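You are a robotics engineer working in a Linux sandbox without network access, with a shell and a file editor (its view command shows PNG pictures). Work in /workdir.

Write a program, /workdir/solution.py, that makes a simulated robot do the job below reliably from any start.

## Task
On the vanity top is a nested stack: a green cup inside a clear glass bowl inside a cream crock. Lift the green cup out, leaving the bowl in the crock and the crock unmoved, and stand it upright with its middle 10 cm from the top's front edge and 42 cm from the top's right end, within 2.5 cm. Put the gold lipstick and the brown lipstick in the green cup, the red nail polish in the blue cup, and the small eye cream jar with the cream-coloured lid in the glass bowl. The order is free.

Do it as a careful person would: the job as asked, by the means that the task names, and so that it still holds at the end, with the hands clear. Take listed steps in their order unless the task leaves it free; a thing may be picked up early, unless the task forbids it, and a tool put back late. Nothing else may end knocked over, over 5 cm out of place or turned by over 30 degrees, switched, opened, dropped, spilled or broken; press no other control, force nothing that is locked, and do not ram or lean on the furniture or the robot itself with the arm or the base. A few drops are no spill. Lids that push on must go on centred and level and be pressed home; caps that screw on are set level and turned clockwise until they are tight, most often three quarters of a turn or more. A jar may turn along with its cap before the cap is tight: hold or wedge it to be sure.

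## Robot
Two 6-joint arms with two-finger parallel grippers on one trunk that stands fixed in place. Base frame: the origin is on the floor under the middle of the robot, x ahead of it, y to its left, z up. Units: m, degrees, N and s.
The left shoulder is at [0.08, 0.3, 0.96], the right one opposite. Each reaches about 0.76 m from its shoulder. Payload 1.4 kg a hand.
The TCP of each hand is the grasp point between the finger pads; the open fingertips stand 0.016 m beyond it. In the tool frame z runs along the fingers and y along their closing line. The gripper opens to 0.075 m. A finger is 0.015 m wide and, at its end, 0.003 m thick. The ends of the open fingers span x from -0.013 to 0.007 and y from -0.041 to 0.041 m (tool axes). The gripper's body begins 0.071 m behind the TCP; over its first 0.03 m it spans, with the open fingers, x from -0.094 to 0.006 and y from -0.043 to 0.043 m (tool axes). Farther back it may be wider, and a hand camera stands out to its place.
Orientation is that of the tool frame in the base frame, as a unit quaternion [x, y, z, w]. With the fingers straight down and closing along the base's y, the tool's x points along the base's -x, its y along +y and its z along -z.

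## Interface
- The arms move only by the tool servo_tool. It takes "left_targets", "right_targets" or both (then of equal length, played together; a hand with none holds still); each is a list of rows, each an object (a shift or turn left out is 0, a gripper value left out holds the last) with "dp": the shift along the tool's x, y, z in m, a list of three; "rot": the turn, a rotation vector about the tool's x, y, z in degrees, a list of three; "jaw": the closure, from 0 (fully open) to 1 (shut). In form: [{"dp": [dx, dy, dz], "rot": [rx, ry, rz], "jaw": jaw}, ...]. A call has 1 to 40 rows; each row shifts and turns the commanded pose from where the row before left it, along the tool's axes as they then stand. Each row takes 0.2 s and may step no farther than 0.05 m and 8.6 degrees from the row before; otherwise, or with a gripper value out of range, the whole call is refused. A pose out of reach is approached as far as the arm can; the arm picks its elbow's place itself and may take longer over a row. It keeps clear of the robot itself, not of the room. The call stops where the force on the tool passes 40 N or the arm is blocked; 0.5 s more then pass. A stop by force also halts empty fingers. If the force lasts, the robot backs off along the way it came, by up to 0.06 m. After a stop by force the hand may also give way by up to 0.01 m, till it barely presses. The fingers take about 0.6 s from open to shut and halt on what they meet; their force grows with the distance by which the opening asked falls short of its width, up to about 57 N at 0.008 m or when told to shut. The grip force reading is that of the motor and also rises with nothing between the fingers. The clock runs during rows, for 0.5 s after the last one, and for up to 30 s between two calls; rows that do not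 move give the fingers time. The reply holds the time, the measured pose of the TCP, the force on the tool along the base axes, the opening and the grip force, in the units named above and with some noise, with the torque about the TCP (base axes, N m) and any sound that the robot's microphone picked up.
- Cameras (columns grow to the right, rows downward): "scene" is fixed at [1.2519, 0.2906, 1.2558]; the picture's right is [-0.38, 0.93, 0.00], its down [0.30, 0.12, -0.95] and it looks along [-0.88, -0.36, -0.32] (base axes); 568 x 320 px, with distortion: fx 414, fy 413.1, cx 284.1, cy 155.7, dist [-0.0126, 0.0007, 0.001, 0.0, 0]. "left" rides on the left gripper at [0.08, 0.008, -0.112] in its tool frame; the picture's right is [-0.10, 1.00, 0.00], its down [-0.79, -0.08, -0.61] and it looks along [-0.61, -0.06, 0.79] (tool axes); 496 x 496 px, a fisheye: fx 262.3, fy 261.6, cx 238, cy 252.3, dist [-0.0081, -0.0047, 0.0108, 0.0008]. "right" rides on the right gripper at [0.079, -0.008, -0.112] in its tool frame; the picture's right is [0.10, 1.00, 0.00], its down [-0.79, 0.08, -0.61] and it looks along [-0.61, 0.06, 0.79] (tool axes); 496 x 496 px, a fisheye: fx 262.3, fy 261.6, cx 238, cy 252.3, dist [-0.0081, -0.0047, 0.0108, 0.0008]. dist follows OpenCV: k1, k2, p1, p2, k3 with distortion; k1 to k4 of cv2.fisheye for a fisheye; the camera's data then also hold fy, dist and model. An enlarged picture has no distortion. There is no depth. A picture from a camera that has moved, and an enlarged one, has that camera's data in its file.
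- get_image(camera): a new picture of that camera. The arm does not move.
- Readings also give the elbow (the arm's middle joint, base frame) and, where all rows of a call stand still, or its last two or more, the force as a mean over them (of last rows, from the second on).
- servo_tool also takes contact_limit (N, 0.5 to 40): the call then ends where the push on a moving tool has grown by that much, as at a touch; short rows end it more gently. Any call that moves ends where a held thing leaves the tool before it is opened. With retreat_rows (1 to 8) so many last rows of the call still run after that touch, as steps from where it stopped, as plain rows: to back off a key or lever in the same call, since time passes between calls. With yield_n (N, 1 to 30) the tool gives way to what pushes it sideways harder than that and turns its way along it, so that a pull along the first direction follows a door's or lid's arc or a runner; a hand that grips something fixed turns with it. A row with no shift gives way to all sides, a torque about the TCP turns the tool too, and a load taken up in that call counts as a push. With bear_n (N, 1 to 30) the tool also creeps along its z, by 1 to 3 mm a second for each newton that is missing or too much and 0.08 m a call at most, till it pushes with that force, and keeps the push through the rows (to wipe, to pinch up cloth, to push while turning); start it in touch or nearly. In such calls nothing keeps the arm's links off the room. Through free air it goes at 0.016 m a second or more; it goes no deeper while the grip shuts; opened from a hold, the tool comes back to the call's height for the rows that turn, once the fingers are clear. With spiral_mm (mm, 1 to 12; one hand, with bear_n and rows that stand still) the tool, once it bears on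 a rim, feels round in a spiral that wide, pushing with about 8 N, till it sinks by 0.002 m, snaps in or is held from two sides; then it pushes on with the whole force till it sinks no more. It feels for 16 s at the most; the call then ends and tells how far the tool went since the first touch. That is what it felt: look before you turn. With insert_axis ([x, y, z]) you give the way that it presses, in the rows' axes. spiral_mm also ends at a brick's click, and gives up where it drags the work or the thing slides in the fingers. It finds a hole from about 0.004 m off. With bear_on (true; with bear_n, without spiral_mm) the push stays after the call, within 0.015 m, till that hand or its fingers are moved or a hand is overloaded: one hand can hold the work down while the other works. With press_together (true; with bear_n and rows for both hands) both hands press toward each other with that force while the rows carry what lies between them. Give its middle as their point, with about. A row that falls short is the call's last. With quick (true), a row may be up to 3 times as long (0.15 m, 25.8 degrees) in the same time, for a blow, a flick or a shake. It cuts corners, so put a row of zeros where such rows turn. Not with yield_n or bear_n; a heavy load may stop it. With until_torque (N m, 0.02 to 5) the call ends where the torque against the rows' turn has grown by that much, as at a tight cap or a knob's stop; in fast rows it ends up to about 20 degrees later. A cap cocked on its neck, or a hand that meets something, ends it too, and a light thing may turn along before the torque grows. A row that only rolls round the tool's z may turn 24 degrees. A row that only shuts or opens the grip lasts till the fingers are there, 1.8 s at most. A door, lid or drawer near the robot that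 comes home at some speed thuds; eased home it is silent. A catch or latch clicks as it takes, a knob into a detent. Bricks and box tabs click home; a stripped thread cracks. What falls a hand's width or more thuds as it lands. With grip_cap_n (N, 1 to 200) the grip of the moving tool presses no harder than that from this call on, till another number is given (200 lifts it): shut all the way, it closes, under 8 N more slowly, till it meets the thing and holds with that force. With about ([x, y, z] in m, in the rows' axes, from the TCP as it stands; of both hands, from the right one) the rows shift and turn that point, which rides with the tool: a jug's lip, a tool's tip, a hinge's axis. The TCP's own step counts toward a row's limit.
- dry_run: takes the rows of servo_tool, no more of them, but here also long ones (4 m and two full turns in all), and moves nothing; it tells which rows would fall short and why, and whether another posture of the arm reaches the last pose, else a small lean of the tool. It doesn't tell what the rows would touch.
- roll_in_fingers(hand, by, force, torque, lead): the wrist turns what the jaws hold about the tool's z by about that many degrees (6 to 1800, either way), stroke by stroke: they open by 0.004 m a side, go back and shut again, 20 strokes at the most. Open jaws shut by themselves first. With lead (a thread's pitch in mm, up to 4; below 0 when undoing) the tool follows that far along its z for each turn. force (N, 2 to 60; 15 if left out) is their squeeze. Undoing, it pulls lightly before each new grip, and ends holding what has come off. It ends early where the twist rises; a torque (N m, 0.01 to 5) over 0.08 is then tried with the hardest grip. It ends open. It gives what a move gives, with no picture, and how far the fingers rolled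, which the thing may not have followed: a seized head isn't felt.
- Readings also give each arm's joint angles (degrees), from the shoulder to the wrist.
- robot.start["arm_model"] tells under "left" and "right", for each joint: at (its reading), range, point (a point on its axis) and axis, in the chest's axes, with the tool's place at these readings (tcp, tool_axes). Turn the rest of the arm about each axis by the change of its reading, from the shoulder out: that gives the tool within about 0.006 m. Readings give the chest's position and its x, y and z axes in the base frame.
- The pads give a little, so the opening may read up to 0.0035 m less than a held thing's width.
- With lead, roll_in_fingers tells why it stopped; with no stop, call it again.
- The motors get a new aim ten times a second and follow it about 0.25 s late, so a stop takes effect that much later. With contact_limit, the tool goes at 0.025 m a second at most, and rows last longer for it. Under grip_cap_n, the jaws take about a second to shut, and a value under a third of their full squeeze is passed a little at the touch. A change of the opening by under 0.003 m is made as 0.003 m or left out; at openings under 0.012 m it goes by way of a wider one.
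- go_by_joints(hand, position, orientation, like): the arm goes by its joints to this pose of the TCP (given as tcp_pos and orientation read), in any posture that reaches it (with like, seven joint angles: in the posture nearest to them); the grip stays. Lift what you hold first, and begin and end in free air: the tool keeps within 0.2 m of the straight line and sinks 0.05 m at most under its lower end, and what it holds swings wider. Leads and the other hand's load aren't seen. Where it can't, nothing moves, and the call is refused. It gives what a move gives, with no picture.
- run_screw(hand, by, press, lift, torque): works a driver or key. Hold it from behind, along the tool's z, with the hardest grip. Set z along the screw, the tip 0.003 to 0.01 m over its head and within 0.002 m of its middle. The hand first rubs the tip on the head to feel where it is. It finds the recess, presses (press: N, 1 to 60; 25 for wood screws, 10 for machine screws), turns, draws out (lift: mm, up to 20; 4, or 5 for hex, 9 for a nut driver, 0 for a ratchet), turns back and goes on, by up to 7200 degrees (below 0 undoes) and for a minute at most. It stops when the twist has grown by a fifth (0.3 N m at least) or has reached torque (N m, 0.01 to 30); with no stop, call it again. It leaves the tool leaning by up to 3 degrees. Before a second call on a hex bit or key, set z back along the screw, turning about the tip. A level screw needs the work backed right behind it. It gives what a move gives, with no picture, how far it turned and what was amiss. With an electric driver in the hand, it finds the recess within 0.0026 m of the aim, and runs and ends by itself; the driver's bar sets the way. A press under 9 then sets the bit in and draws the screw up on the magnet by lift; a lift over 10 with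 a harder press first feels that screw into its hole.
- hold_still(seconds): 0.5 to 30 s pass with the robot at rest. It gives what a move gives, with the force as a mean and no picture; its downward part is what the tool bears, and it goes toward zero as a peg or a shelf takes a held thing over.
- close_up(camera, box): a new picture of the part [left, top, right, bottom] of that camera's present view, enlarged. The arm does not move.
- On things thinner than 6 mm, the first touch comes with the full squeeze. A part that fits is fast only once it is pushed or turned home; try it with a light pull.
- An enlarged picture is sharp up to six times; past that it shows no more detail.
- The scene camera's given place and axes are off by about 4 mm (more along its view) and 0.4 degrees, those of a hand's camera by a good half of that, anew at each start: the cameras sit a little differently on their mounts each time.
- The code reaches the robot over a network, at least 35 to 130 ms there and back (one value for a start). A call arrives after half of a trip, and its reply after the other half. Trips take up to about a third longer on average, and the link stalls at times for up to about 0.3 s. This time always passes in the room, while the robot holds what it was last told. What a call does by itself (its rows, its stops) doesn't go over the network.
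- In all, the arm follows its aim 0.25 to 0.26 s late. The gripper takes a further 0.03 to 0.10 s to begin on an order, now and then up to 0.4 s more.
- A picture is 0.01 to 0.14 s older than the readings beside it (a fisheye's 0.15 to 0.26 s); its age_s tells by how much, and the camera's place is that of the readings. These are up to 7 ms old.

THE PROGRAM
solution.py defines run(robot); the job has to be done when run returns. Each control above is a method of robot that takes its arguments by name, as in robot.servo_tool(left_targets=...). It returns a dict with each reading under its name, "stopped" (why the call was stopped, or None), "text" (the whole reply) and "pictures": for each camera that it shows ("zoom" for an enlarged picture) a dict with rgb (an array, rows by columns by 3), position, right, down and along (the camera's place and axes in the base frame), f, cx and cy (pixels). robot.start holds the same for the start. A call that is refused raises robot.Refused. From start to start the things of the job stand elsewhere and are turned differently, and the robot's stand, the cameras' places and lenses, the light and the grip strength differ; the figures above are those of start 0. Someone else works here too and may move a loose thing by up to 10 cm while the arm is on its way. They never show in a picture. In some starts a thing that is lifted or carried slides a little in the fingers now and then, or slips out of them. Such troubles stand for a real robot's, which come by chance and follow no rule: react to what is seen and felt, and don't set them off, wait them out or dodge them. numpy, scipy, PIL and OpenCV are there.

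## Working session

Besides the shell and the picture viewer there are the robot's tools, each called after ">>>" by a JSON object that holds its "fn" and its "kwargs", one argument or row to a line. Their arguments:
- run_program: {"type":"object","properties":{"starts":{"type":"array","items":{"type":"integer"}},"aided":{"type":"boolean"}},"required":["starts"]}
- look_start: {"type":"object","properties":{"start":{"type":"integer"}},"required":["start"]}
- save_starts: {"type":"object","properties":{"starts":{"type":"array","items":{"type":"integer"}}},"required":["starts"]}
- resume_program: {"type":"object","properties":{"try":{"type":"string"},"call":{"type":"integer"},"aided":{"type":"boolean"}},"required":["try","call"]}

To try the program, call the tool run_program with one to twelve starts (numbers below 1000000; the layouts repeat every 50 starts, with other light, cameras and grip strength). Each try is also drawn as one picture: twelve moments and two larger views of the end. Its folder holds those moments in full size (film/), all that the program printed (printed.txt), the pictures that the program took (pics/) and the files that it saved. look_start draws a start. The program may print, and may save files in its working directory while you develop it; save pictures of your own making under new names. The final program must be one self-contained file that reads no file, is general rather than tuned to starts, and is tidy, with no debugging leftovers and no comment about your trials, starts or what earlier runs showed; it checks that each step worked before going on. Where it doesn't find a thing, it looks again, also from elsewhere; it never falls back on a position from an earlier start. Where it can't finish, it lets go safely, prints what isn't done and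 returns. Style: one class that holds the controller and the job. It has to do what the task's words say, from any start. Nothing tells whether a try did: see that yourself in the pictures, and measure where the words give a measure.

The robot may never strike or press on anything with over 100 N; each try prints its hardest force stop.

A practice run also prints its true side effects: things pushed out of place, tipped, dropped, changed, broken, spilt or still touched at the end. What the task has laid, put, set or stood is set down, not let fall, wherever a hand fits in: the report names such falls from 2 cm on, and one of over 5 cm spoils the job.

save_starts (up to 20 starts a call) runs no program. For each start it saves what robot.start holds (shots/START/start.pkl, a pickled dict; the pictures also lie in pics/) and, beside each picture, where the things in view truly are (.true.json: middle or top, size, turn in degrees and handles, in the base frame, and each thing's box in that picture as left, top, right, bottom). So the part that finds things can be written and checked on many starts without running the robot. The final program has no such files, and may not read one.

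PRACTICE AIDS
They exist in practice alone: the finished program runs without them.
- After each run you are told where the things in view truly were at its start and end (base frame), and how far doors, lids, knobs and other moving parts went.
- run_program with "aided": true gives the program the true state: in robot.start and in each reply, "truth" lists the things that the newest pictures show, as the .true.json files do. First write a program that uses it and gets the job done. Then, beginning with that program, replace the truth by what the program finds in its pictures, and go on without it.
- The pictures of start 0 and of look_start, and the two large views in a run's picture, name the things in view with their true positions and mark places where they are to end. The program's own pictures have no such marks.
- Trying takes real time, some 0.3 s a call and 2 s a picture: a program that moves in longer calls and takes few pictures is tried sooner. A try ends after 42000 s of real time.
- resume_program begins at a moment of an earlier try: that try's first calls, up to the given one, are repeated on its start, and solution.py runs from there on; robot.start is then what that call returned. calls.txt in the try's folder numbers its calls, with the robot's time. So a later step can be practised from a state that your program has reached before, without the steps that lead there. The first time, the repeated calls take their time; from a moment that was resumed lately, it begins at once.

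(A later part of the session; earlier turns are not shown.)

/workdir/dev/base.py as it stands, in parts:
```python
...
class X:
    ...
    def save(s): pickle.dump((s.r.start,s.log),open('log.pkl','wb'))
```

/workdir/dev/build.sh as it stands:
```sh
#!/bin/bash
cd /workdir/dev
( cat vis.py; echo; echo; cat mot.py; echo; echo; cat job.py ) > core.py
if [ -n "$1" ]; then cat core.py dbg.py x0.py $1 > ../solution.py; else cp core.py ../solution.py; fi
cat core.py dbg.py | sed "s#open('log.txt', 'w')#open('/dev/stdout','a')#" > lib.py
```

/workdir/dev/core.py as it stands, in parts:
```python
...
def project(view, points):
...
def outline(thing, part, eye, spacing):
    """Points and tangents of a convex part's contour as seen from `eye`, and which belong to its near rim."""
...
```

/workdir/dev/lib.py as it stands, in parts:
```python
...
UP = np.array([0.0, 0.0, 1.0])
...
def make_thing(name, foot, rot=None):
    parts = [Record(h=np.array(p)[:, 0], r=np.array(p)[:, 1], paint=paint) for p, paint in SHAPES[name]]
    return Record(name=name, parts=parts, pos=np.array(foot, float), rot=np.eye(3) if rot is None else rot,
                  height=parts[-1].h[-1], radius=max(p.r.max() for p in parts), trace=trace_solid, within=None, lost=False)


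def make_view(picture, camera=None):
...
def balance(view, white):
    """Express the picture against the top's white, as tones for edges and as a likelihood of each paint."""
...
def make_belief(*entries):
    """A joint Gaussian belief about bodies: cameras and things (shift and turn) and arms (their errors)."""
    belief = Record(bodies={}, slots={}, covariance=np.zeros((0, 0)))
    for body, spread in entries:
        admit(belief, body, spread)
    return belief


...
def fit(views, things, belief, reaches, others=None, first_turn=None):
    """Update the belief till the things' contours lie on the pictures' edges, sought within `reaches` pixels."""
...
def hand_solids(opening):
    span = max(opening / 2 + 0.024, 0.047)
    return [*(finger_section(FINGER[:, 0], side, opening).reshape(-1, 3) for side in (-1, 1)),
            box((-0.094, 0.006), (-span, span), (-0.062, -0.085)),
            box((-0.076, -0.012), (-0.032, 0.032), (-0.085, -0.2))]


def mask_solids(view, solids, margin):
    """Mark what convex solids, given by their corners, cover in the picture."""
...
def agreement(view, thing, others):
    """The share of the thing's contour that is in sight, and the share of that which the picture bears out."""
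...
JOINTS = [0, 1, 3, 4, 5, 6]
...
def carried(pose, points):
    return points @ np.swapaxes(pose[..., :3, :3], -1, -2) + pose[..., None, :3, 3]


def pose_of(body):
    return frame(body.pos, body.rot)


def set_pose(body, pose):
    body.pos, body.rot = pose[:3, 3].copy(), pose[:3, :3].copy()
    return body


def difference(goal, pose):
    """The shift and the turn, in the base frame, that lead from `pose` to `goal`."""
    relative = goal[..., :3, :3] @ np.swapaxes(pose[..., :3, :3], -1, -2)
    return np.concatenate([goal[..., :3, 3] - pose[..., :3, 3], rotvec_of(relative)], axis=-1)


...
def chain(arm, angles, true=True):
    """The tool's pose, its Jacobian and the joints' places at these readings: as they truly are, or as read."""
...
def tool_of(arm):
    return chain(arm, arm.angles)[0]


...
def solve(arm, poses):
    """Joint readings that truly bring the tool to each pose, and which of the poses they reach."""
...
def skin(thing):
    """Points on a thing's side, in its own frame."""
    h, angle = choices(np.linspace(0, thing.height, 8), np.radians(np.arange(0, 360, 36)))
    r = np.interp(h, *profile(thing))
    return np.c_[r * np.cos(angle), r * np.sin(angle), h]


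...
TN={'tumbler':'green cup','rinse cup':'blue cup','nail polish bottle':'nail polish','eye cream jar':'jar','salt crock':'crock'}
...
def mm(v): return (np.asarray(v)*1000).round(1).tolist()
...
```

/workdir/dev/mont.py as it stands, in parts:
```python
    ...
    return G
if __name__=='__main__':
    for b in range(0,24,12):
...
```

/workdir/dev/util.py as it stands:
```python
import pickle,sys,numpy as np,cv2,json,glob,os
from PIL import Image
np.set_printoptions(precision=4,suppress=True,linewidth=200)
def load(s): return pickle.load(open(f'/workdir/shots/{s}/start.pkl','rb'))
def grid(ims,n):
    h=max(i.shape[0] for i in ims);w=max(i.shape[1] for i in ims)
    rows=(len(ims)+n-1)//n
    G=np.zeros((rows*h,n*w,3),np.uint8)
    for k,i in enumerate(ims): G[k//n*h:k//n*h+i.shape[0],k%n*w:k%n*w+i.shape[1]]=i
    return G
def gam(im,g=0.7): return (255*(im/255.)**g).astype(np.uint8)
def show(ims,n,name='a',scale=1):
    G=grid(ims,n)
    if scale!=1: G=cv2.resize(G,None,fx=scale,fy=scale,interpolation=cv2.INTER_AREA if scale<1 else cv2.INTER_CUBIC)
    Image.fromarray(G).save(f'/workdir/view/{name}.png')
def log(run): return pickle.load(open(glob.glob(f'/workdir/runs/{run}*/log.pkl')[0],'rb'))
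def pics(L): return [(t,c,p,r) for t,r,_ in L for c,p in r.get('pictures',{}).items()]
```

View /workdir/view/a.png

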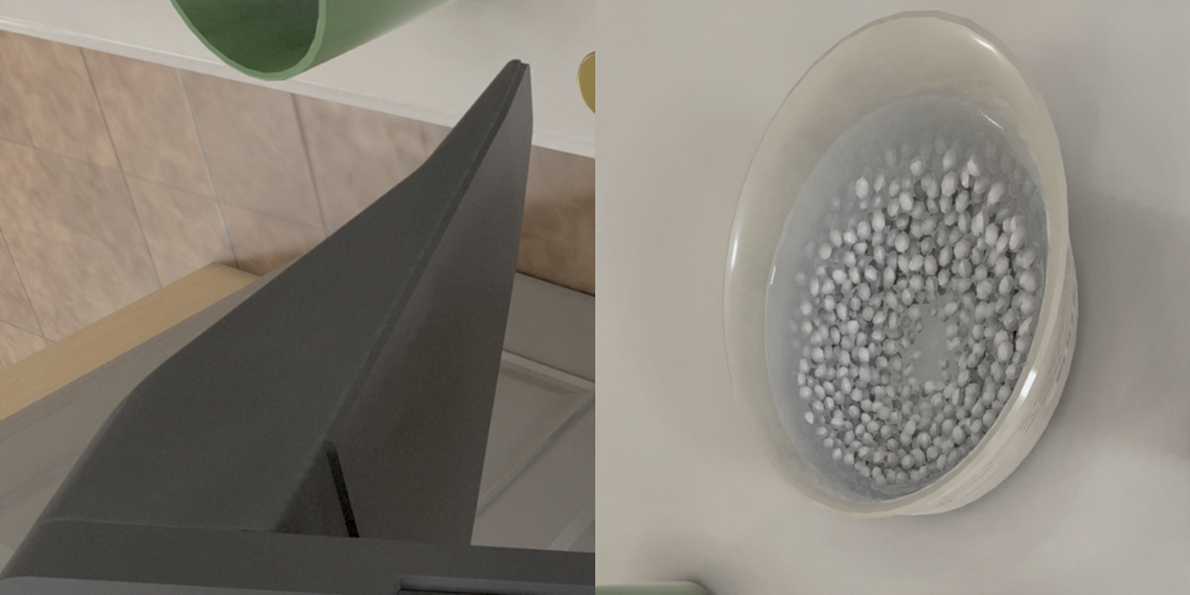

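```bash
cd /workdir/dev && cat > x2.py <<'E'
def run(robot):
    for n,b in (('cup',[195,215,280,300]),):
        z=robot.close_up(camera='left',box=b)['pictures']['zoom']['rgb']; cv2.imwrite(n+'.png',z[...,::-1])
E
./build.sh x2.py; cat > tr.py <<'E'
from util import *
run,name,a,b=sys.argv[1],sys.argv[2].split(','),int(sys.argv[3]),int(sys.argv[4])
st,D,SN=log(run)
for i,(k,kw,r) in enumerate(D):
    if a<=i+1<=b and 'left_width' in r:
        h='left' if 'left_targets' in kw or kw.get('hand')=='left' else 'right'
        print(i+1,h[0],r[h+'_width'],[(t['name'][:8],t['centre'],t['tilt'],t['foot_top_z'][0]) for t in r.get('truth') or [] if any(t['name']==n for n in name)])
E
python tr.py 012_start0 "nail polish bottle,rinse cup" 28 34;  python tr.py 012_start0 "eye cream jar,eye cream jar lid" 143 150; python tr.py 012_start0 "eye cream jar,tumbler" 40 70
```

```text
28 r 0.015 [('nail pol', [0.518, -0.192, 0.943], 4, 0.924), ('rinse cu', [0.512, -0.192, 0.908], 0, 0.86)]
30 r 0.015 [('nail pol', [0.512, -0.192, 0.9], 2, 0.881), ('rinse cu', [0.512, -0.192, 0.908], 0, 0.86)]
31 r 0.024 [('nail pol', [0.5, -0.184, 0.882], 0, 0.864), ('rinse cu', [0.51, -0.192, 0.908], 0, 0.86)]
32 r 0.024 [('nail pol', [0.5, -0.184, 0.882], 0, 0.864), ('rinse cu', [0.51, -0.192, 0.908], 0, 0.86)]
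33 r 0.024 [('nail pol', [0.5, -0.184, 0.882], 0, 0.864), ('rinse cu', [0.51, -0.192, 0.908], 0, 0.86)]
144 r 0.0372 [('eye crea', [0.644, -0.099, 0.93], 1, 0.911), ('eye crea', [0.644, -0.099, 0.945], 1, 0.938)]
145 r 0.0372 [('eye crea', [0.642, -0.098, 0.935], 0, 0.916), ('eye crea', [0.642, -0.098, 0.95], 0, 0.943)]
146 r 0.0372 [('eye crea', [0.642, -0.1, 0.904], 0, 0.886), ('eye crea', [0.642, -0.1, 0.919], 0, 0.912)]
147 r 0.0462 [('eye crea', [0.626, -0.097, 0.899], 50, 0.871), ('eye crea', [0.615, -0.094, 0.908], 50, 0.887)]
148 r 0.0462 [('eye crea', [0.626, -0.097, 0.898], 50, 0.87), ('eye crea', [0.615, -0.094, 0.908], 50, 0.887)]
149 r 0.0462 [('eye crea', [0.626, -0.097, 0.898], 50, 0.87), ('eye crea', [0.615, -0.094, 0.908], 50, 0.886)]
40 r 0.0746 [('tumbler', [0.637, -0.099, 0.919], 0, 0.872), ('eye crea', [0.523, -0.014, 0.878], 0, 0.86)]
41 r 0.0746 [('tumbler', [0.637, -0.099, 0.919], 0, 0.872), ('eye crea', [0.523, -0.014, 0.878], 0, 0.86)]
42 r 0.0746 [('tumbler', [0.637, -0.099, 0.919], 0, 0.872), ('eye crea', [0.523, -0.014, 0.878], 0, 0.86)]
43 r 0.0746 [('tumbler', [0.637, -0.1, 0.919], 1, 0.871), ('eye crea', [0.523, -0.014, 0.878], 0, 0.86)]
44 r 0.0746 [('tumbler', [0.637, -0.099, 0.919], 0, 0.871), ('eye crea', [0.523, -0.014, 0.878], 0, 0.86)]
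45 r 0.0746 [('tumbler', [0.637, -0.099, 0.919], 0, 0.871), ('eye crea', [0.523, -0.014, 0.878], 0, 0.86)]
46 r 0.0686 [('tumbler', [0.637, -0.1, 0.919], 1, 0.871), ('eye crea', [0.523, -0.014, 0.878], 0, 0.86)]
47 r 0.0685 [('tumbler', [0.633, -0.101, 0.933], 1, 0.884), ('eye crea', [0.523, -0.014, 0.878], 0, 0.86)]
48 r 0.0685 [('tumbler', [0.639, -0.102, 0.993], 2, 0.944), ('eye crea', [0.523, -0.014, 0.878], 0, 0.86)]
50 r 0.0684 [('tumbler', [0.663, 0.112, 0.949], 5, 0.897), ('eye crea', [0.523, -0.014, 0.878], 0, 0.86)]
52 r 0.0685 [('tumbler', [0.663, 0.111, 0.936], 4, 0.885), ('eye crea', [0.523, -0.014, 0.878], 0, 0.86)]
53 r 0.0685 [('tumbler', [0.663, 0.111, 0.937], 5, 0.885), ('eye crea', [0.523, -0.014, 0.878], 0, 0.86)]
54 r 0.0685 [('tumbler', [0.662, 0.113, 0.93], 5, 0.878), ('eye crea', [0.523, -0.014, 0.878], 0, 0.86)]
56 r 0.0685 [('tumbler', [0.659, 0.111, 0.92], 4, 0.869), ('eye crea', [0.523, -0.014, 0.878], 0, 0.86)]
57 r 0.0685 [('tumbler', [0.661, 0.11, 0.922], 4, 0.87), ('eye crea', [0.523, -0.014, 0.878], 0, 0.86)]
58 r 0.0685 [('tumbler', [0.661, 0.113, 0.914], 5, 0.863), ('eye crea', [0.523, -0.014, 0.878], 0, 0.86)]
59 r 0.0684 [('tumbler', [0.661, 0.114, 0.91], 5, 0.858), ('eye crea', [0.523, -0.014, 0.878], 0, 0.86)]
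60 r 0.0684 [('tumbler', [0.661, 0.113, 0.91], 5, 0.858), ('eye crea', [0.523, -0.014, 0.878], 0, 0.86)]
61 r 0.0684 [('tumbler', [0.661, 0.113, 0.91], 5, 0.858), ('eye crea', [0.523, -0.014, 0.878], 0, 0.86)]
62 r 0.0684 [('tumbler', [0.661, 0.113, 0.91], 5, 0.858), ('eye crea', [0.523, -0.014, 0.878], 0, 0.86)]
63 r 0.0684 [('tumbler', [0.661, 0.113, 0.91], 5, 0.858), ('eye crea', [0.523, -0.014, 0.878], 0, 0.86)]
64 r 0.0684 [('tumbler', [0.661, 0.113, 0.91], 5, 0.858), ('eye crea', [0.523, -0.014, 0.878], 0, 0.86)]
65 r 0.0684 [('tumbler', [0.661, 0.113, 0.91], 5, 0.858), ('eye crea', [0.523, -0.014, 0.878], 0, 0.86)]
66 r 0.0684 [('tumbler', [0.661, 0.114, 0.91], 5, 0.858), ('eye crea', [0.523, -0.014, 0.878], 0, 0.86)]
67 r 0.075 [('tumbler', [0.664, 0.115, 0.908], 0, 0.86), ('eye crea', [0.523, -0.014, 0.878], 0, 0.86)]
68 r 0.075 [('tumbler', [0.664, 0.115, 0.908], 0, 0.86), ('eye crea', [0.507, -0.04, 0.878], 0, 0.86)]
69 r 0.075 [('tumbler', [0.664, 0.115, 0.908], 0, 0.86), ('eye crea', [0.506, -0.043, 0.878], 0, 0.86)]
```

>>> {"fn": "resume_program", "kwargs": {
  "try": "012_start0",
  "call": 97,
  "aided": true
}}

```text
start 0: the program ran to its end; ended at 204 s after 1 calls; force stops 0; side effects: none; picture: runs/014_start0/film.png
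truly, at the start (base frame, m): tumbler middle [0.636, -0.099, 0.92], turned -135.0 degrees; right vanity top top [0.643, -0.064, 0.86], turned -135.0 degrees; eye cream jar middle [0.523, -0.014, 0.878], turned -135.0 degrees; glass blending bowl middle [0.636, -0.099, 0.892], turned -135.0 degrees; lipstick middle [0.566, 0.057, 0.893], turned -135.0 degrees; nail polish bottle middle [0.389, -0.12, 0.878], turned -135.0 degrees; rinse cup middle [0.512, -0.192, 0.908], turned 76.0 degrees; lipstick middle [0.445, -0.064, 0.893], turned -135.0 degrees; nail polish cap middle [0.389, -0.12, 0.913], turned -135.0 degrees; lipstick cap middle [0.445, -0.064, 0.91], turned -135.0 degrees; lipstick cap middle [0.566, 0.057, 0.91], turned -135.0 degrees; salt crock middle [0.636, -0.099, 0.898], turned -135.0 degrees; eye cream jar lid middle [0.523, -0.014, 0.893], turned -135.0 degrees; right vanity drawer middle [0.568, -0.105, 0.705], slid to 0.0 (shut 0.0, open 0.328); right tip-out tray middle [0.734, 0.277, 0.717], turned to -0.0 degrees (shut 0.0, open 40.0); room spray middle [0.783, -0.32, 0.981], turned -175.0 degrees
truly, at the end (base frame, m): tumbler middle [0.664, 0.115, 0.908], turned -106.0 degrees; right vanity top top [0.643, -0.064, 0.86], turned -135.0 degrees; eye cream jar middle [0.506, -0.043, 0.878], turned -87.0 degrees; glass blending bowl middle [0.636, -0.099, 0.892], turned -135.0 degrees; rinse cup middle [0.51, -0.192, 0.908], turned 77.0 degrees; lipstick middle [0.445, -0.064, 0.893], turned -135.0 degrees; lipstick cap middle [0.647, 0.114, 0.94], turned -127.0 degrees; eye cream jar lid middle [0.506, -0.043, 0.893], turned -87.0 degrees; lipstick cap middle [0.445, -0.064, 0.91], turned -135.0 degrees; salt crock middle [0.636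, -0.099, 0.898], turned -135.0 degrees; right tip-out tray middle [0.734, 0.277, 0.717], turned to -0.0 degrees (shut 0.0, open 40.0); right vanity drawer middle [0.568, -0.105, 0.705], slid to 0.0 (shut 0.0, open 0.328); curl mist spray button middle [0.882, -0.161, 1.055], slid to -0.0 (shut 0.0, open 0.006); room spray button middle [0.783, -0.32, 1.114], slid to -0.0 (shut 0.0, open 0.003)
truly, parts that move: right vanity drawer slides from 0 (shut) to 328 (open) mm: 0 at the start, 0 to 0 on the way, 0 at the end; right tip-out tray turns from 0 (shut) to 40 (open) degrees: -0 at the start, -0 to -0 on the way, -0 at the end; detangler spray button slides from 0 (shut) to 6 (open) mm: -0 at the start, -0 to -0 on the way, -0 at the end; room spray button slides from 0 (shut) to 3 (open) mm: -0 at the start, -0 to -0 on the way, -0 at the end; curl mist spray button slides from 0 (shut) to 6 (open) mm: -0 at the start, -0 to -0 on the way, -0 at the end
```

```bash
cd /workdir/dev && python - <<'E'
from util import *
ims=[gam(cv2.imread(f'../runs/014_start0/{n}.png')[...,::-1],0.45) for n in('cup',)]
show(ims,1,'a',1.5)
E
```

```text
(no output)
```

View /workdir/view/a.png

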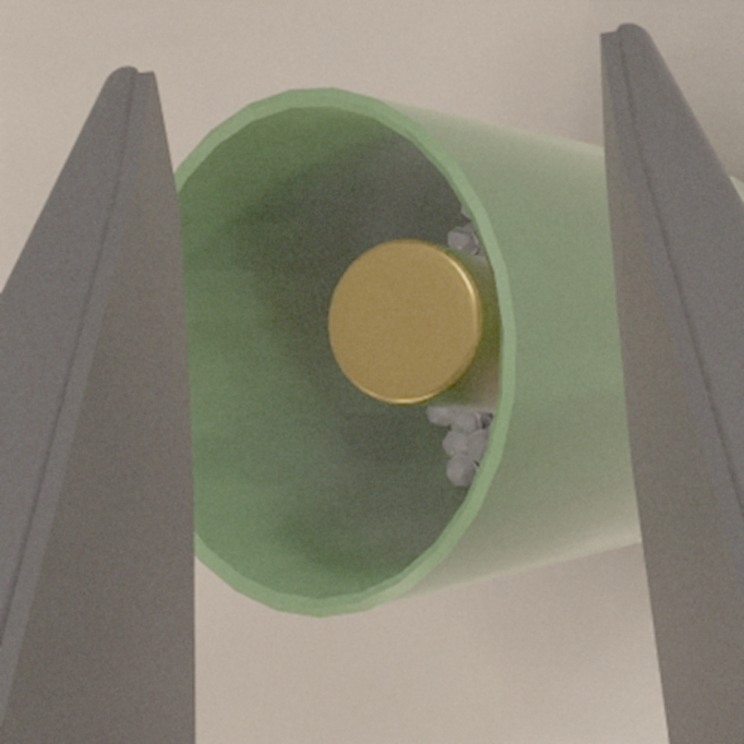

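```bash
cd /workdir/dev && sed -n '/^PLAN jar/,$p' ../runs/012_start1/log.txt | cut -c1-230; sed -n '/^PLAN gold/,/^look 30/p' ../runs/012_start1/log.txt | grep -v "^  drive" | cut -c1-230; python - <<'E'
from util import *
st,D,SN=log('012_start1')
for i in list(range(124,133))+list(range(157,171)):
    k,kw,r=D[i]
    if 'left_width' in r: print(i+1,r['left_joint angles'] if 'left_targets' in kw else r['right_joint angles'],[l for l in r['text'].split('\n') if not l.startswith(('left','right','chest','truth','time'))][:2])
E
```

```text
PLAN jar right 1.9 [50.    0.03  2.    0.  ] 4.9 [ 0.     0.    12.     0.015  0.005  0.     0.   ] 1.3 s
  drive 146 l err(tool) [0.6, -0.5, 0.8] dq [-34.0, -42.0, 28.7, 29.9, 13.9, 14.8] eq [0.18, -0.03, 0.22, -0.12, 0.19, 0.09] load 0.0 F [2.1, 0.6, -0.1]
  jaws 147 0.064 -> 0.0638 0.0
  drive 148 r err(tool) [3.8, 0.7, -0.8] dq [52.0, 42.4, -6.6, -53.8, 3.1, 7.1] eq [0.09, -0.23, 0.59, 0.13, 0.11, -0.01] load 0.0 F [-2.6, -3.1, 0.3]
look 36 call 149 right  ok crock:0.8/0.87 green:0.8/0.93 jar:0.8/0.96 ('jar', [558.0, 18.8]) jump [-1.5, -0.7, -3.9]
  drive 150 r err(tool) [-1.4, -0.6, -0.7] dq [0.3, 4.8, -4.6, -1.2, 0.2, -0.4] eq [-0.01, -0.12, -0.02, -0.05, 0.2, 0.06] load 0.0 F [-4.4, -3.3, -0.5]
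look 37 call 151 right  ok crock:0.8/0.90 green:0.8/0.90 jar:0.8/0.97 ('jar', [558.5, 18.8]) jump [0.6, 0.0, -0.3]
 settle 0 [-1.3, -0.6, -0.4] [ 0.  -0.2 -0.2]
  drive 152 r err(tool) [-3.7, 0.0, 0.0] dq [0.1, 5.4, -4.9, -0.3, -0.1, -0.0] eq [-0.04, -0.01, -0.25, -0.37, -0.16, 0.01] load 0.0 F [-5.0, -3.4, 0.3]
  drive 153 r err(tool) [-0.2, -0.1, -0.2] dq [0.0, 0.0, 0.0, 0.9, 0.0, 0.0] eq [-0.02, 0.05, -0.23, 0.32, -0.06, -0.1] load 0.0 F [-1.3, -1.2, -0.4]
 settle 1 [-0.3, -0.1, -0.8] [-0.2  0.3  0.1]
  jaws 154 0.0 -> 0.0372 21.7
  drive 155 r err(tool) [9.9, 0.4, 4.3] dq [-0.0, -1.0, -1.0, 1.6, 0.1, -0.0] eq [0.02, 0.8, 0.13, 0.57, -0.05, -0.02] load 1.35 F [0.1, -0.4, -3.5]
  drive 156 r err(tool) [-0.8, -0.5, 0.5] dq [-0.0, -1.6, -1.8, 1.9, 0.0, 0.0] eq [-0.05, 0.11, -0.19, -0.05, -0.05, -0.09] load 1.32 F [0.0, -0.9, -4.7]
 settle 0 [-0.8, -0.5, 0.5] [ 0.  -0.1  0. ]
look 38 call 157 right  ok crock:0.8/0.92 green:0.3/0.97  jump [-0.4, 0.8, -1.6]
   hold 1.0 pad [1.8, 31.6] pitch 50.7 y -0.0 centre [560.6, 20.6, 901.5] w 0.0372
   truth [('eye cream', [0.559, 0.023, 0.902], 0)]
 way 5.0 [-15.      0.     12.      0.015   0.005   0.      0.   ]
  drive 158 r err(tool) [-5.8, 0.6, -3.4] dq [-7.9, 8.4, -21.4, 1.7, 18.6, 10.4] eq [0.16, -0.62, 0.11, -0.18, 0.29, -0.3] load 1.06 F [-1.7, -0.1, 0.7]
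look 39 call 159 right  ok crock:0.8/0.91 green:0.8/0.93 ('crock', [675.4, -65.5]) jump [-1.0, 4.6, 2.9]
   hold 1.0 pad [1.7, 31.8] pitch 51.7 y 0.1 centre [681.6, -60.0, 980.6] w 0.0372
   truth [('eye cream', [0.68, -0.058, 0.981], 14)]
 way 4.8 [0.    0.    0.    0.015 0.005 0.    0.   ]
  drive 160 r err(tool) [-5.5, 0.5, -5.5] dq [-4.1, 14.7, -33.2, 29.1, -16.6, -8.7] eq [0.07, -1.95, 2.56, -1.47, 0.15, 0.2] load 0.65 F [-15.3, -5.6, -5.0]
  drive 161 r err(tool) [6.2, 0.5, 3.3] dq [-0.1, 2.0, -2.6, 1.5, -0.1, -0.2] eq [-0.0, -0.18, 1.45, -0.47, -0.17, 0.1] load 0.7 F [6.7, 2.8, 1.8]
  drive 162 r err(tool) [11.2, -1.0, 9.3] dq [0.0, 0.0, 0.0, -1.3, 0.2, 0.0] eq [-0.03, 0.64, 1.43, -0.9, 0.23, -0.01] load 0.54 F [-3.2, -1.3, -1.9]
  drive 163 r err(tool) [-6.8, 0.4, -7.4] dq [0.0, -0.5, -2.9, 2.7, -0.3, -0.1] eq [-0.02, -0.42, -1.22, 1.14, -0.26, -0.11] load 0.54 F [5.6, 1.9, 1.4]
  drive 164 r err(tool) [9.9, -0.4, 8.8] dq [0.0, 0.4, 1.2, -1.1, 0.3, 0.1] eq [-0.03, 0.67, 1.16, -0.79, 0.05, -0.01] load 0.62 F [6.5, 3.6, 1.8]
  drive 165 r err(tool) [4.8, -0.0, 1.4] dq [0.0, -0.7, -1.2, 0.8, -0.0, 0.0] eq [0.03, 0.84, -1.25, 1.42, 0.13, 0.0] load 0.78 F [8.7, 3.9, 1.2]
  drive 166 r err(tool) [-4.4, 0.1, -4.0] dq [0.0, 0.0, 0.0, -1.0, -0.0, 0.0] eq [0.02, -0.48, -0.16, 0.18, 0.02, 0.01] load 0.8 F [-6.2, -2.3, -2.6]
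 settle 7 [-3.9, 0.1, -1.9] [ 0.1 -0.5 -0.1]
  drive 167 r err(tool) [-1.4, 0.2, 0.7] dq [-0.0, -4.7, 17.2, -12.0, -0.1, -0.0] eq [0.03, 0.06, -0.01, -0.44, 0.06, 0.01] load 0.76 F [10.2, 4.7, 1.0]
look 40 call 168 right  ok crock:0.9/0.49 green:1.0/0.94 ('crock', [684.7, -64.0]) jump [2.7, 0.0, 5.3]
   hold 0.988518784892392 pad [2.0, 31.7] pitch 51.5 y 0.2 centre [684.7, -62.6, 943.7] w 0.0372
   truth [('eye cream', [0.679, -0.063, 0.936], 2)]
  drive 169 r err(tool) [-2.1, 0.1, -2.4] dq [-0.1, 5.1, -9.2, 5.5, 0.0, -0.5] eq [-0.03, -1.04, 1.56, -0.94, -0.15, -0.02] load 0.67 F [-8.4, -3.5, -2.9]
 settle 1 [-2.1, 0.1, -2.4] [ 0.2 -0.4  0.1]
  drive 170 r err(tool) [-2.4, -0.6, 0.9] dq [0.0, -0.9, 9.5, -8.1, 0.2, 0.0] eq [0.03, 0.48, -0.97, 0.13, 0.27, -0.11] load 0.67 F [9.0, 3.7, 2.5]
 settle 0 [-2.4, -0.6, 0.9] [-0.1 -0.4 -0.1]
  jaws 171 0.0462 -> 0.0462 0.0
  drive 172 r err(tool) [2.0, 0.2, -0.8] dq [0.0, 6.0, -22.5, 16.9, -0.2, 0.2] eq [-0.01, -1.27, 2.54, -0.93, -0.12, -0.11] load 0.0 F [-5.3, -1.6, -1.9]
  drive 173 r err(tool) [-1.2, 1.8, 2.2] dq [6.6, -44.1, 58.9, -18.0, 5.8, -107.8] eq [0.05, 0.22, 0.25, -0.34, 0.04, 0.33] load 0.0 F [3.5, 1.1, 1.7]
look 41 call 174 right  ok crock:0.9/0.86 green:0.5/1.00 blue :0.8/0.93  jump [-0.4, -1.6, -4.3]
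   truth [('eye cream', [0.667, -0.063, 0.896], 52)]
account 1 [] missing ['brown lipstick'] 0.2 s
  drive 175 r err(tool) [1.0, 0.9, -0.2] dq [-47.5, -33.9, 17.4, 38.6, -11.3, 100.6] eq [0.26, -0.29, 0.32, -0.07, 0.2, -0.0] load 0.0 F [2.8, -0.3, 2.3]
look 42 call 176 scene  ok crock:1.0/0.99 green:1.0/0.88 blue :0.7/1.00 
account 2 [] missing ['brown lipstick'] 0.3 s
  drive 177 r err(tool) [-0.8, 1.8, -0.3] dq [73.6, 58.1, -65.1, 17.7, 43.3, -101.1] eq [-0.01, -0.92, 1.62, -0.61, -0.26, 0.04] load 0.0 F [-3.0, -6.7, -3.8]
look 43 call 178 right  ok crock:1.0/0.76 green:1.0/0.59 blue :1.0/0.71  jump [1.0, -1.7, 1.7]
account 3 [] missing ['brown lipstick'] 0.4 s
  drive 179 r err(tool) [-2.6, 1.2, 1.1] dq [-8.9, -23.1, 24.8, -30.6, -5.4, 6.1] eq [0.14, 0.11, 0.21, 0.21, -0.03, -0.27] load 0.0 F [1.1, 1.2, 1.2]
look 44 call 180 right  ok crock:1.0/0.79 green:0.8/0.81 blue :1.0/0.76  jump [-3.0, 2.7, -0.9]
account 4 [] missing ['brown lipstick'] 0.6 s
  drive 181 r err(tool) [1.1, -1.2, -1.2] dq [0.0, 28.8, -20.2, -8.0, -9.5, 9.8] eq [-0.02, -0.97, 1.88, -1.71, 0.1, -0.1] load 0.0 F [-4.7, -4.2, -3.2]
look 45 call 182 right  ok crock:0.9/0.79 green:1.0/0.76  jump [1.4, -1.3, -2.3]
account 5 [] missing ['brown lipstick'] 0.7 s
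  drive 183 r err(tool) [1.7, 0.7, -0.0] dq [-65.0, -61.5, 56.0, 23.4, -28.0, 85.2] eq [0.11, -0.24, 0.33, 0.08, -0.08, -0.44] load 0.0 F [1.6, 0.3, 1.5]
MAP {'crock': [674.9, -65.9], 'green': [689.2, 155.2], 'blue ': [524.6, -186.6], 'nail ': [528.0, -184.8], 'gold ': [695.5, 154.3], 'brown': [710.2, 155.1], 'jar': [682.4, -63.8]} goal [694.9, 147.3]
DONE {'nail polish': True, 'green cup': True, 'gold lipstick': True, 'brown lipstick': False, 'jar': True}
PLAN gold lipstick left 1.1 [42.     0.064  1.     0.   ] 12.3 [ 0.     7.    12.     0.022  0.012  0.     0.   ] 2.1 s
  jaws 79 0.048 -> 0.0476 0.1
look 19 call 81 left  ok crock:0.6/0.78 green:0.8/0.97 blue :0.5/1.00 gold :1.0/0.87 brown:0.7/0.95 jar:0.8/0.87 ('gold lipstick', [608.9, 84.9]) jump [-3.5, 4.1, -6.0]
look 20 call 83 left  ok crock:0.6/0.74 green:0.8/0.97 blue :0.4/0.98 gold :1.0/0.92 jar:0.8/0.89 ('gold lipstick', [609.6, 84.7]) jump [0.3, -0.1, -0.4]
 settle 1 [-0.9, -0.1, -0.8] [-0.3 -0.5 -0.2]
 settle 0 [0.4, 0.8, -0.6] [-0.  -0.1  0.2]
  jaws 86 0.0 -> 0.0192 21.0
 settle 0 [0.9, 0.5, -0.1] [0.1 0.1 0.1]
look 21 call 89 left  ok crock:0.9/0.78 green:1.0/0.95 jar:0.8/0.89  jump [1.0, -1.0, -0.5]
   hold 0.7906976744186046 pad [3.6, 68.4] pitch 37.3 y -0.5 centre [609.4, 84.2, 912.7] w 0.0192
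   truth [('lipstick', [0.599, 0.093, 0.916], 1)]
 way 13.3 [ 0.    14.    12.     0.022  0.012  0.     0.   ]
look 22 call 91 left  ok crock:0.5/0.88 green:0.7/0.98 ('green cup', [688.8, 151.2]) jump [-1.2, -2.6, 0.9]
   hold 0.813953488372093 pad [5.1, 68.2] pitch 35.5 y -0.4 centre [696.2, 146.8, 1013.2] w 0.0192
   truth [('lipstick', [0.684, 0.154, 1.012], 20)]
 way 12.6 [ 0.    14.    12.     0.015  0.012  0.     0.   ]
 settle 1 [-0.1, 0.3, -2.1] [-0.  -0.2  0.1]
look 23 call 94 left  ok crock:0.6/0.93 green:0.9/0.79 ('green cup', [688.2, 151.5]) jump [0.2, 0.3, -0.3]
   hold 0.7300708995410836 pad [7.6, 67.7] pitch 39.0 y 0.0 centre [692.0, 151.3, 964.4] w 0.0192
   truth [('lipstick', [0.685, 0.157, 0.966], 13)]
 settle 1 [0.9, 0.0, -3.5] [0.2 0.6 0.1]
 settle 4 [-2.1, 0.2, -1.4] [-0.1 -0.6 -0.2]
  jaws 101 0.0282 -> 0.0284 0.1
look 24 call 104 left  ok crock:1.0/0.71 green:0.4/0.88 blue :0.7/0.95 brown:1.0/1.00 jar:0.5/0.82  jump [-1.0, 0.3, 3.8]
   truth [('lipstick', [0.676, 0.154, 0.923], 18)]
MAP {'crock': [672.0, -68.9], 'green': [692.7, 151.9], 'blue ': [520.7, -188.0], 'nail ': [524.5, -186.1], 'gold ': [694.6, 150.6], 'brown': [479.8, -33.6], 'jar': [559.1, 16.6]} goal [695.6, 144.9]
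PLAN brown lipstick left 1.3 [50.     0.064  2.     0.   ] 15.3 [0.    7.    0.    0.03  0.012 0.    0.   ] 3.2 s
  jaws 105 0.048 -> 0.0482 0.0
look 25 call 107 left  ok crock:0.7/0.85 green:0.7/0.93 blue :0.7/0.98 brown:1.0/0.95 jar:0.8/0.97 ('brown lipstick', [482.3, -34.6]) jump [-1.1, 1.9, -4.4]
look 26 call 109 left  ok crock:0.7/0.79 green:0.5/0.97 blue :0.6/1.00 brown:1.0/0.97 jar:0.8/0.89 ('brown lipstick', [482.6, -35.1]) jump [0.2, 0.4, -0.5]
 settle 1 [-0.2, -0.1, 0.1] [-0.4 -0.1 -0.1]
 settle 1 [1.4, 0.3, -0.8] [ 0.2 -0.1  0. ]
  jaws 113 0.0 -> 0.0204 21.9
 settle 0 [2.0, 1.0, 1.5] [ 0.2  0.3 -0.1]
look 27 call 116 left  ok crock:0.8/0.69 green:0.4/1.00 blue :0.8/1.00 jar:0.8/0.92  jump [-0.6, -1.8, -1.5]
   hold 0.9807692307692307 pad [1.5, 77.8] pitch 48.0 y -0.1 centre [482.2, -35.9, 900.9] w 0.0198
   truth [('lipstick', [0.48, -0.029, 0.902], 0)]
 way 11.9 [-15.      7.     12.      0.009   0.012   0.      0.   ]
look 28 call 118 left  ok crock:0.6/0.88 green:0.6/1.00 ('green cup', [689.0, 151.0]) jump [1.8, 2.8, 1.2]
   hold 1.0 pad [1.1, 77.5] pitch 48.5 y -0.3 centre [708.0, 147.9, 1013.0] w 0.0198
   truth [('lipstick', [0.704, 0.154, 1.013], 17)]
 way 11.9 [30.     7.    12.     0.015  0.012  0.     0.   ]
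 settle 2 [1.8, -0.4, -2.3] [-0.3  0.8 -0.8]
look 29 call 122 left  ok green:0.8/0.91 ('green cup', [688.2, 153.1]) jump [0.1, -4.0, -1.1]
   hold 0.6334055507535397 pad [0.5, 77.2] pitch 48.3 y -0.3 centre [701.3, 151.2, 963.6] w 0.0198
   truth [('lipstick', [0.676, 0.155, 0.923], 18), ('lipstick', [0.697, 0.153, 0.964], 11)]
 settle 1 [-0.9, 0.6, -2.2] [ 0.7 -0.1  1. ]
 settle 7 [-6.2, -1.4, -2.6] [-0.2 -1.2  0.2]
MISHAP put call 132 the left arm stopped: out of reach
look 30 call 136 left  ok crock:1.0/0.63 green:0.4/0.46 blue :0.6/0.92 brown:0.6/0.56 jar:0.5/0.83  jump [0.0, 3.3, -3.7]
125 [19.2, 56.9, 0.0, 38.5, 32.6, 120.7, 22.7] []
126 [19.2, 56.9, 0.0, 38.3, 33.0, 120.7, 22.7] []
127 [19.2, 56.9, 0.0, 38.4, 32.9, 120.7, 22.7] []
128 [19.2, 56.9, 0.0, 38.4, 32.9, 120.7, 22.7] []
129 [19.2, 56.9, 0.0, 38.5, 32.9, 120.7, 22.7] []
130 [19.2, 56.9, 0.0, 38.5, 32.9, 120.7, 22.7] []
131 [19.2, 56.9, 0.0, 38.5, 32.9, 120.7, 22.7] []
132 [19.1, 56.9, 0.0, 38.4, 32.3, 120.9, 22.7] []
133 [20.6, 47.1, 0.0, 59.0, 13.5, 125.0, 19.2] []
158 [26.2, 44.6, 0.0, 59.3, 10.1, 109.4, 10.3] []
160 [22.2, 57.3, 0.0, 28.7, 37.8, 92.9, 1.8] []
161 [22.1, 59.1, 0.0, 27.6, 38.8, 92.6, 1.7] []
162 [22.1, 59.7, 0.0, 29.0, 36.6, 93.0, 1.7] []
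163 [22.1, 58.8, 0.0, 24.9, 40.4, 92.5, 1.5] []
164 [22.1, 59.9, 0.0, 27.3, 38.5, 92.8, 1.6] []
165 [22.1, 60.1, 0.0, 24.9, 40.7, 92.9, 1.6] []
166 [22.1, 59.6, 0.0, 24.7, 39.8, 92.9, 1.6] []
167 [22.1, 54.9, 0.0, 41.9, 27.4, 92.8, 1.6] []
169 [22.0, 59.0, 0.0, 34.2, 31.9, 92.7, 1.1] []
170 [22.1, 58.6, 0.0, 42.7, 23.9, 93.1, 1.0] []
171 [22.1, 58.3, 0.0, 43.0, 23.9, 93.0, 0.9] []
```

```bash
cd /workdir/dev && cat > g1.py <<'E'
# true camera poses from aided logs
from lib import *
from util import log
import sys,glob,os
def truth_at(st,D,n):
    T={}
    for r in [st]+[d[2] for d in D[:n]]:
        for t in r.get('truth') or []:
            k=t['name']
            if k=='lipstick':
                ks=[x for x in T if x.startswith('lipstick#')]
                if r is st: k='lipstick#%d'%len(ks)
                else: k=min(ks,key=lambda x:np.linalg.norm(np.subtract(T[x]['centre'],t['centre'])) if len(ks) else 0)
            T[k]=t
    return T
def things_at(st,D,n):
    T=truth_at(st,D,n); T0=truth_at(st,D,0); out={}; top=T0['right vanity top']['top']
    for k,t in T.items():
        name=TN.get(k)
        if k.startswith('lipstick#'): name='gold lipstick' if T0[k]['centre'][0]>top[0]-0.13 else 'brown lipstick'
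        if name and t['tilt']<=1 and (abs(t['foot_top_z'][0]-0.86)<0.0015 or (name=='green cup' and abs(t['foot_top_z'][0]-0.872)<0.0015)):
            out[name]=make_thing(name,t['centre'][:2]+[t['foot_top_z'][0]])
    return out
if __name__=='__main__':
  for run in sys.argv[1:]:
    st,D,SN=log(run); rows=[]
    for i,(k,name,n,S) in enumerate(SN[:-1]):
        if name=='scene': continue
        a=[x for x in S['arms'] if x.name==name][0]; S2=SN[i+1][3]; a2=[x for x in S2['arms'] if x.name==name][0]
        v=make_view(D[n][2]['pictures'][name]); a.errors=a2.errors.copy(); a.lens=a2.lens
        T=things_at(st,D,n+1); 
        d=[T[m].pos-t.pos for m,t in S2['things'].items() if m in T and not t.within and np.linalg.norm(T[m].pos-t.pos)<0.02]
        tool=tool_of(a); tool[:3,3]+=np.median(d,axis=0)*[1,1,0]
        set_pose(v.camera,tool@a.lens); balance(v,S2['whites'][name]); mask_solids(v,[carried(tool,s) for s in hand_solids(a.opening)],3)
        if a.held:
            T.pop(a.held.name,None); mask_solids(v,[carried(tool@a.grasp.seat,skin(a.held))],6)
        b=make_belief((v.camera,[0.01]*3+[0.04]*3)); L=list(T.values())
        fit([v],L,b,[16,10,6,4,3,3])
        ag=np.array([agreement(v,t,[o for o in L if o is not t]) for t in L]); q=ag[:,0]@ag[:,1]/max(ag[:,0].sum(),1e-6)
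        last=np.zeros(6)
        prev=None
        for kk,kw,r in D[:n]:
            if name+'_joint angles' in r:
                cur=np.radians(r[name+'_joint angles'])[JOINTS]
                if prev is not None: last=np.where(abs(cur-prev)>0.005,np.sign(cur-prev),last)
                prev=cur
        if q>0.65 and ag[:,0].sum()>1.5: rows.append(dict(run=run,k=k,name=name,arm=a,cam=pose_of(v.camera),cov=b.covariance,last=last,held=a.held and a.held.name))
    print(run,len(rows),len(SN)); pickle.dump(rows,open(f'cams_{run}.pkl','wb'))
E
python g1.py 011_start0 012_start0 012_start1
cat > g2.py <<'E'
from lib import *
import glob
rows=sum([pickle.load(open(f,'rb')) for f in sorted(glob.glob('cams_*.pkl'))],[])
keys=sorted({(r['run'],r['name']) for r in rows})
def grav(a,q):
    tool,J,jo=chain(a,q,true=False); ax=J[3:].T
    pts=[((jo[1]+jo[2])/2,1.0,1),((jo[2]+jo[3])/2,1.0,2),(jo[4],0.8,3),(carried(tool,np.array([[-0.03,0,-0.12]]))[0],0.8,5)]
    return np.array([sum(m*9.8*np.cross(p-jo[j],-UP)@ax[j] for p,m,l in pts if j<=l) for j in range(6)])
def solve_(feats,verbose=True):
    nf=len(feats(rows[0]).T); x=np.zeros(9*len(keys)+nf)
    for it in range(4):
        H=np.diag(np.r_[np.tile([1/0.05**2]*6+[1/0.004**2]*3,len(keys)),[1/0.1**2]*nf]); g=-H@x; res=[]
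        for r in rows:
            a=r['arm']; o=9*keys.index((r['run'],r['name'])); F=feats(r)
            a.errors=x[o:o+9].copy(); a.errors[:6]+=F@x[9*len(keys):]
            tool,J,_=chain(a,a.angles); cam=tool@a.lens; J=np.c_[J,np.eye(6,3)]; J[:3]+=np.cross(J[3:].T,cam[:3,3]-tool[:3,3]).T
            A=np.zeros((6,len(x))); A[:,o:o+9]=J; A[:,9*len(keys):]=J[:,:6]@F
            e=difference(r['cam'],cam); C=r['cov']*2+J[:,:6]@J[:,:6].T*0.003**2+np.diag([0.0007]*3+[0.002]*3)**2
            W=np.linalg.inv(C); m=e@W@e; W=W/max(1,m/12); H+=A.T@W@A; g+=A.T@W@e; res.append(np.r_[e,m])
        x+=np.linalg.solve(H,g)
    res=np.array(res); sd=np.sqrt(np.diag(np.linalg.inv(H)))
    print('rms',mm(res[:,:3].std(0)),np.degrees(res[:,3:6].std(0)).round(2),'chi',np.median(res[:,6]).round(1),res[:,6].mean().round(1))
    print('  coef deg',np.degrees(x[9*len(keys):]).round(2),'\n  sd',np.degrees(sd[9*len(keys):]).round(2))
    if verbose:
        for i,k in enumerate(keys): print('  ',k,np.degrees(x[9*i:9*i+6]).round(1),mm(x[9*i+6:9*i+9]))
    return res
for r in rows: r['g']=grav(r['arm'],r['arm'].angles)
print(np.array([r['g'] for r in rows]).min(0),np.array([r['g'] for r in rows]).max(0))
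solve_(lambda r:np.zeros((6,1)),False)
solve_(lambda r:np.diag(r['g']))
solve_(lambda r:np.c_[np.diag(r['g']),np.diag(r['last'])],False)
solve_(lambda r:np.c_[np.diag(r['g']),np.diag(np.tanh(r['g']/0.05))],False)
E
python g2.py
```

```text
011_start0 9 12
012_start0 24 35
012_start1 32 45
[ 0.      6.8526  5.2506  0.6729 -0.2874 -0.0738] [ 0.     13.4634  6.651   1.5051  0.3041  0.0854]
rms [2.1, 2.6, 2.3] [0.37 0.47 0.26] chi 4.3 5.1
  coef deg [0.] 
  sd [5.73]
rms [2.1, 2.5, 2.2] [0.36 0.45 0.26] chi 4.2 4.9
  coef deg [ 0.   -0.01  0.26 -0.1   0.59 -1.26] 
  sd [5.73 0.02 0.11 0.19 0.4  1.02]
   ('011_start0', 'left') [-0.7  0.9 -1.7  1.9 -0.5 -1.4] [0.6, -1.0, 2.3]
   ('011_start0', 'right') [ 0.5  0.5 -2.6  0.8  0.8 -3.8] [-2.2, 0.2, 0.1]
   ('012_start0', 'left') [-0.4  0.5 -1.5  2.4 -0.6 -1.5] [4.2, -1.2, 1.4]
   ('012_start0', 'right') [ 0.3  0.3 -1.7  0.   0.6 -4.1] [-2.8, 0.9, 1.2]
   ('012_start1', 'left') [-0.7  0.3 -2.1  0.8 -1.2 -0.9] [-2.8, -1.3, 1.2]
   ('012_start1', 'right') [-0.6  0.9 -2.   3.4 -1.9 -1.1] [9.9, -1.1, 0.9]
rms [2.0, 2.2, 2.1] [0.35 0.44 0.26] chi 3.5 4.4
  coef deg [ 0.   -0.02  0.3  -0.13  0.89 -2.1  -0.16  0.01 -0.04  0.01 -0.04 -0.  ] 
  sd [5.73 0.02 0.12 0.19 0.48 1.17 0.03 0.03 0.04 0.04 0.05 0.04]
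rms [2.0, 2.5, 2.1] [0.37 0.43 0.26] chi 4.1 4.9
  coef deg [ 0.   -0.02  0.45 -0.23  0.75 -0.29  0.    0.78 -3.25  1.79 -0.03 -0.08] 
  sd [5.73 0.02 0.14 0.19 0.79 4.61 5.73 1.2  1.47 1.18 0.14 0.35]
```

```bash
cd /workdir/dev && cat > z1.py <<'E'
from g1 import *
from util import show,gam
run=sys.argv[1]; name=sys.argv[2]; ks=list(map(int,sys.argv[3].split(',')))
st,D,SN=log(run); rows=pickle.load(open(f'cams_{run}.pkl','rb')); ims=[];ims2=[]
for r in rows:
    if r['k'] in ks:
        k,nm,n,S=SN[r['k']-1]; v=make_view(D[n][2]['pictures'][nm]); set_pose(v.camera,r['cam']); balance(v,SN[r['k']][3]['whites'][nm])
        t=things_at(st,D,n+1)[name]; c=project(v,t.pos+t.height/2*UP); h=0.55*np.ptp(project(v,carried(pose_of(t),skin(t))),axis=0).max()+8
        x0,y0=c-h; sc=400/(2*h); M=np.array([[sc,0,-x0*sc],[0,sc,-y0*sc]])
        im=gam(cv2.warpAffine(D[n][2]['pictures'][nm]['rgb'],M,(400,400),flags=cv2.INTER_CUBIC))
        pa=cv2.warpAffine((np.dstack([v.paint[t.parts[0].paint or 'pale']]*3)*255).astype(np.uint8),M,(400,400))
        for p in t.parts:
            for q in project(v,outline(t,p,v.camera.pos,0.004)[0]):
                for I in (im,pa): cv2.circle(I,tuple(np.round((q-[x0,y0])*sc).astype(int)),1,(0,255,0),-1)
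        ims.append(im[::-1,::-1]); ims2.append(pa[::-1,::-1])
show(ims+ims2,len(ims))
E
python z1.py 012_start0 "gold lipstick" 5,8,18,19
```

```text
(no output)
```

View /workdir/view/a.png

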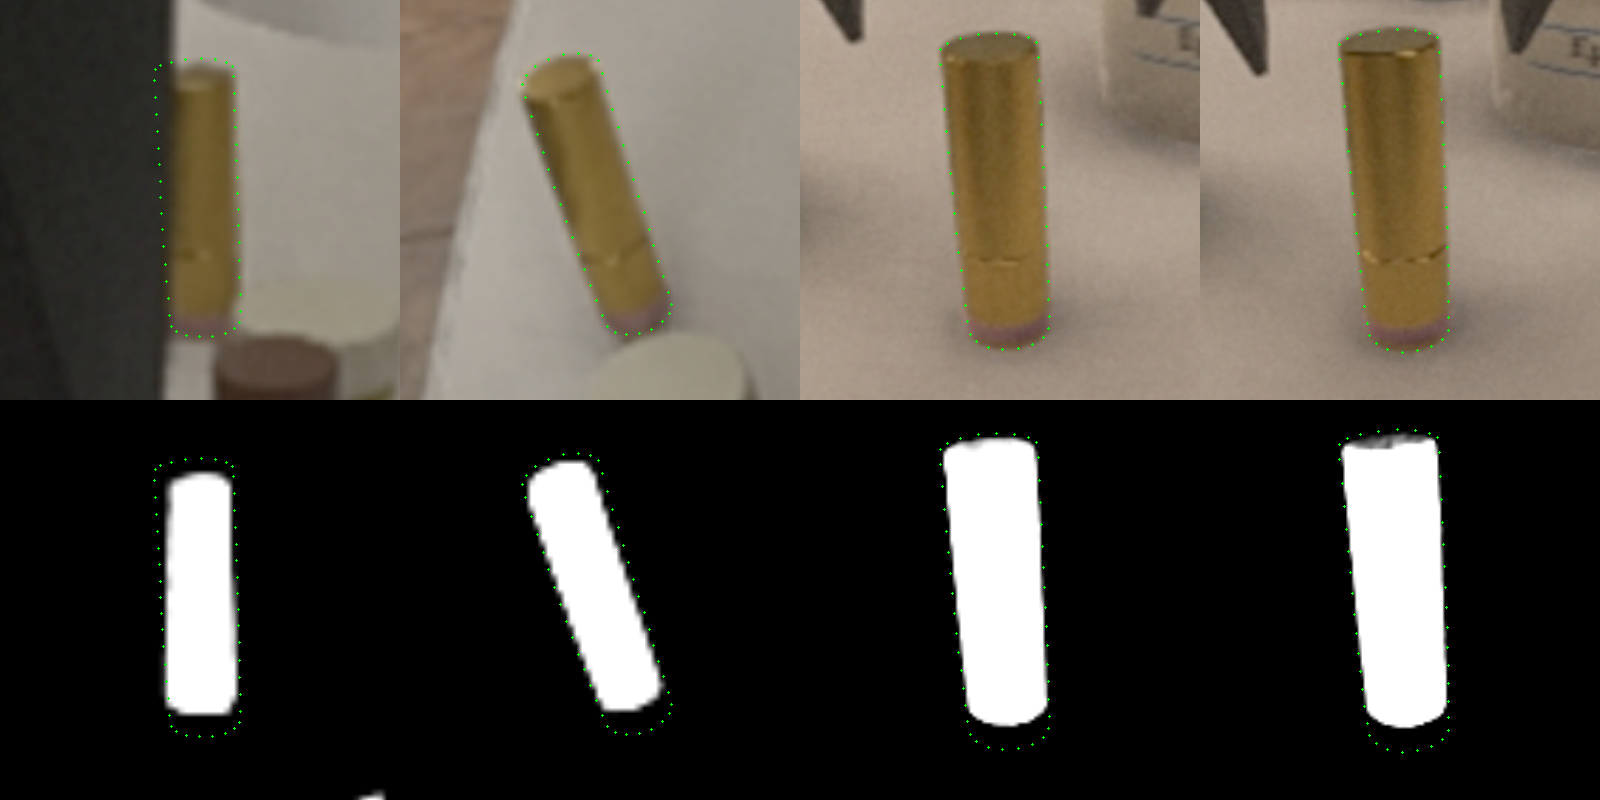

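```bash
cd /workdir/dev && python z1.py 012_start0 "brown lipstick" 6,8,24,25 && cp ../view/a.png ../view/b.png && python z1.py 012_start0 "jar" 9,19,30,31 && cp ../view/a.png ../view/c.png && python z1.py 012_start0 "nail polish" 3,4,5,6 && python - <<'E'
from util import *
ims=[np.array(Image.open(f'/workdir/view/{n}.png')) for n in 'bca']
show([ims[0],ims[1][:400],ims[2]][0:1],1)
G=np.vstack([ims[0],ims[1][:400],ims[2]]); Image.fromarray(cv2.resize(G,None,fx=0.7,fy=0.7,interpolation=cv2.INTER_AREA)).save('/workdir/view/a.png')
E
```

```text
(no output)
```

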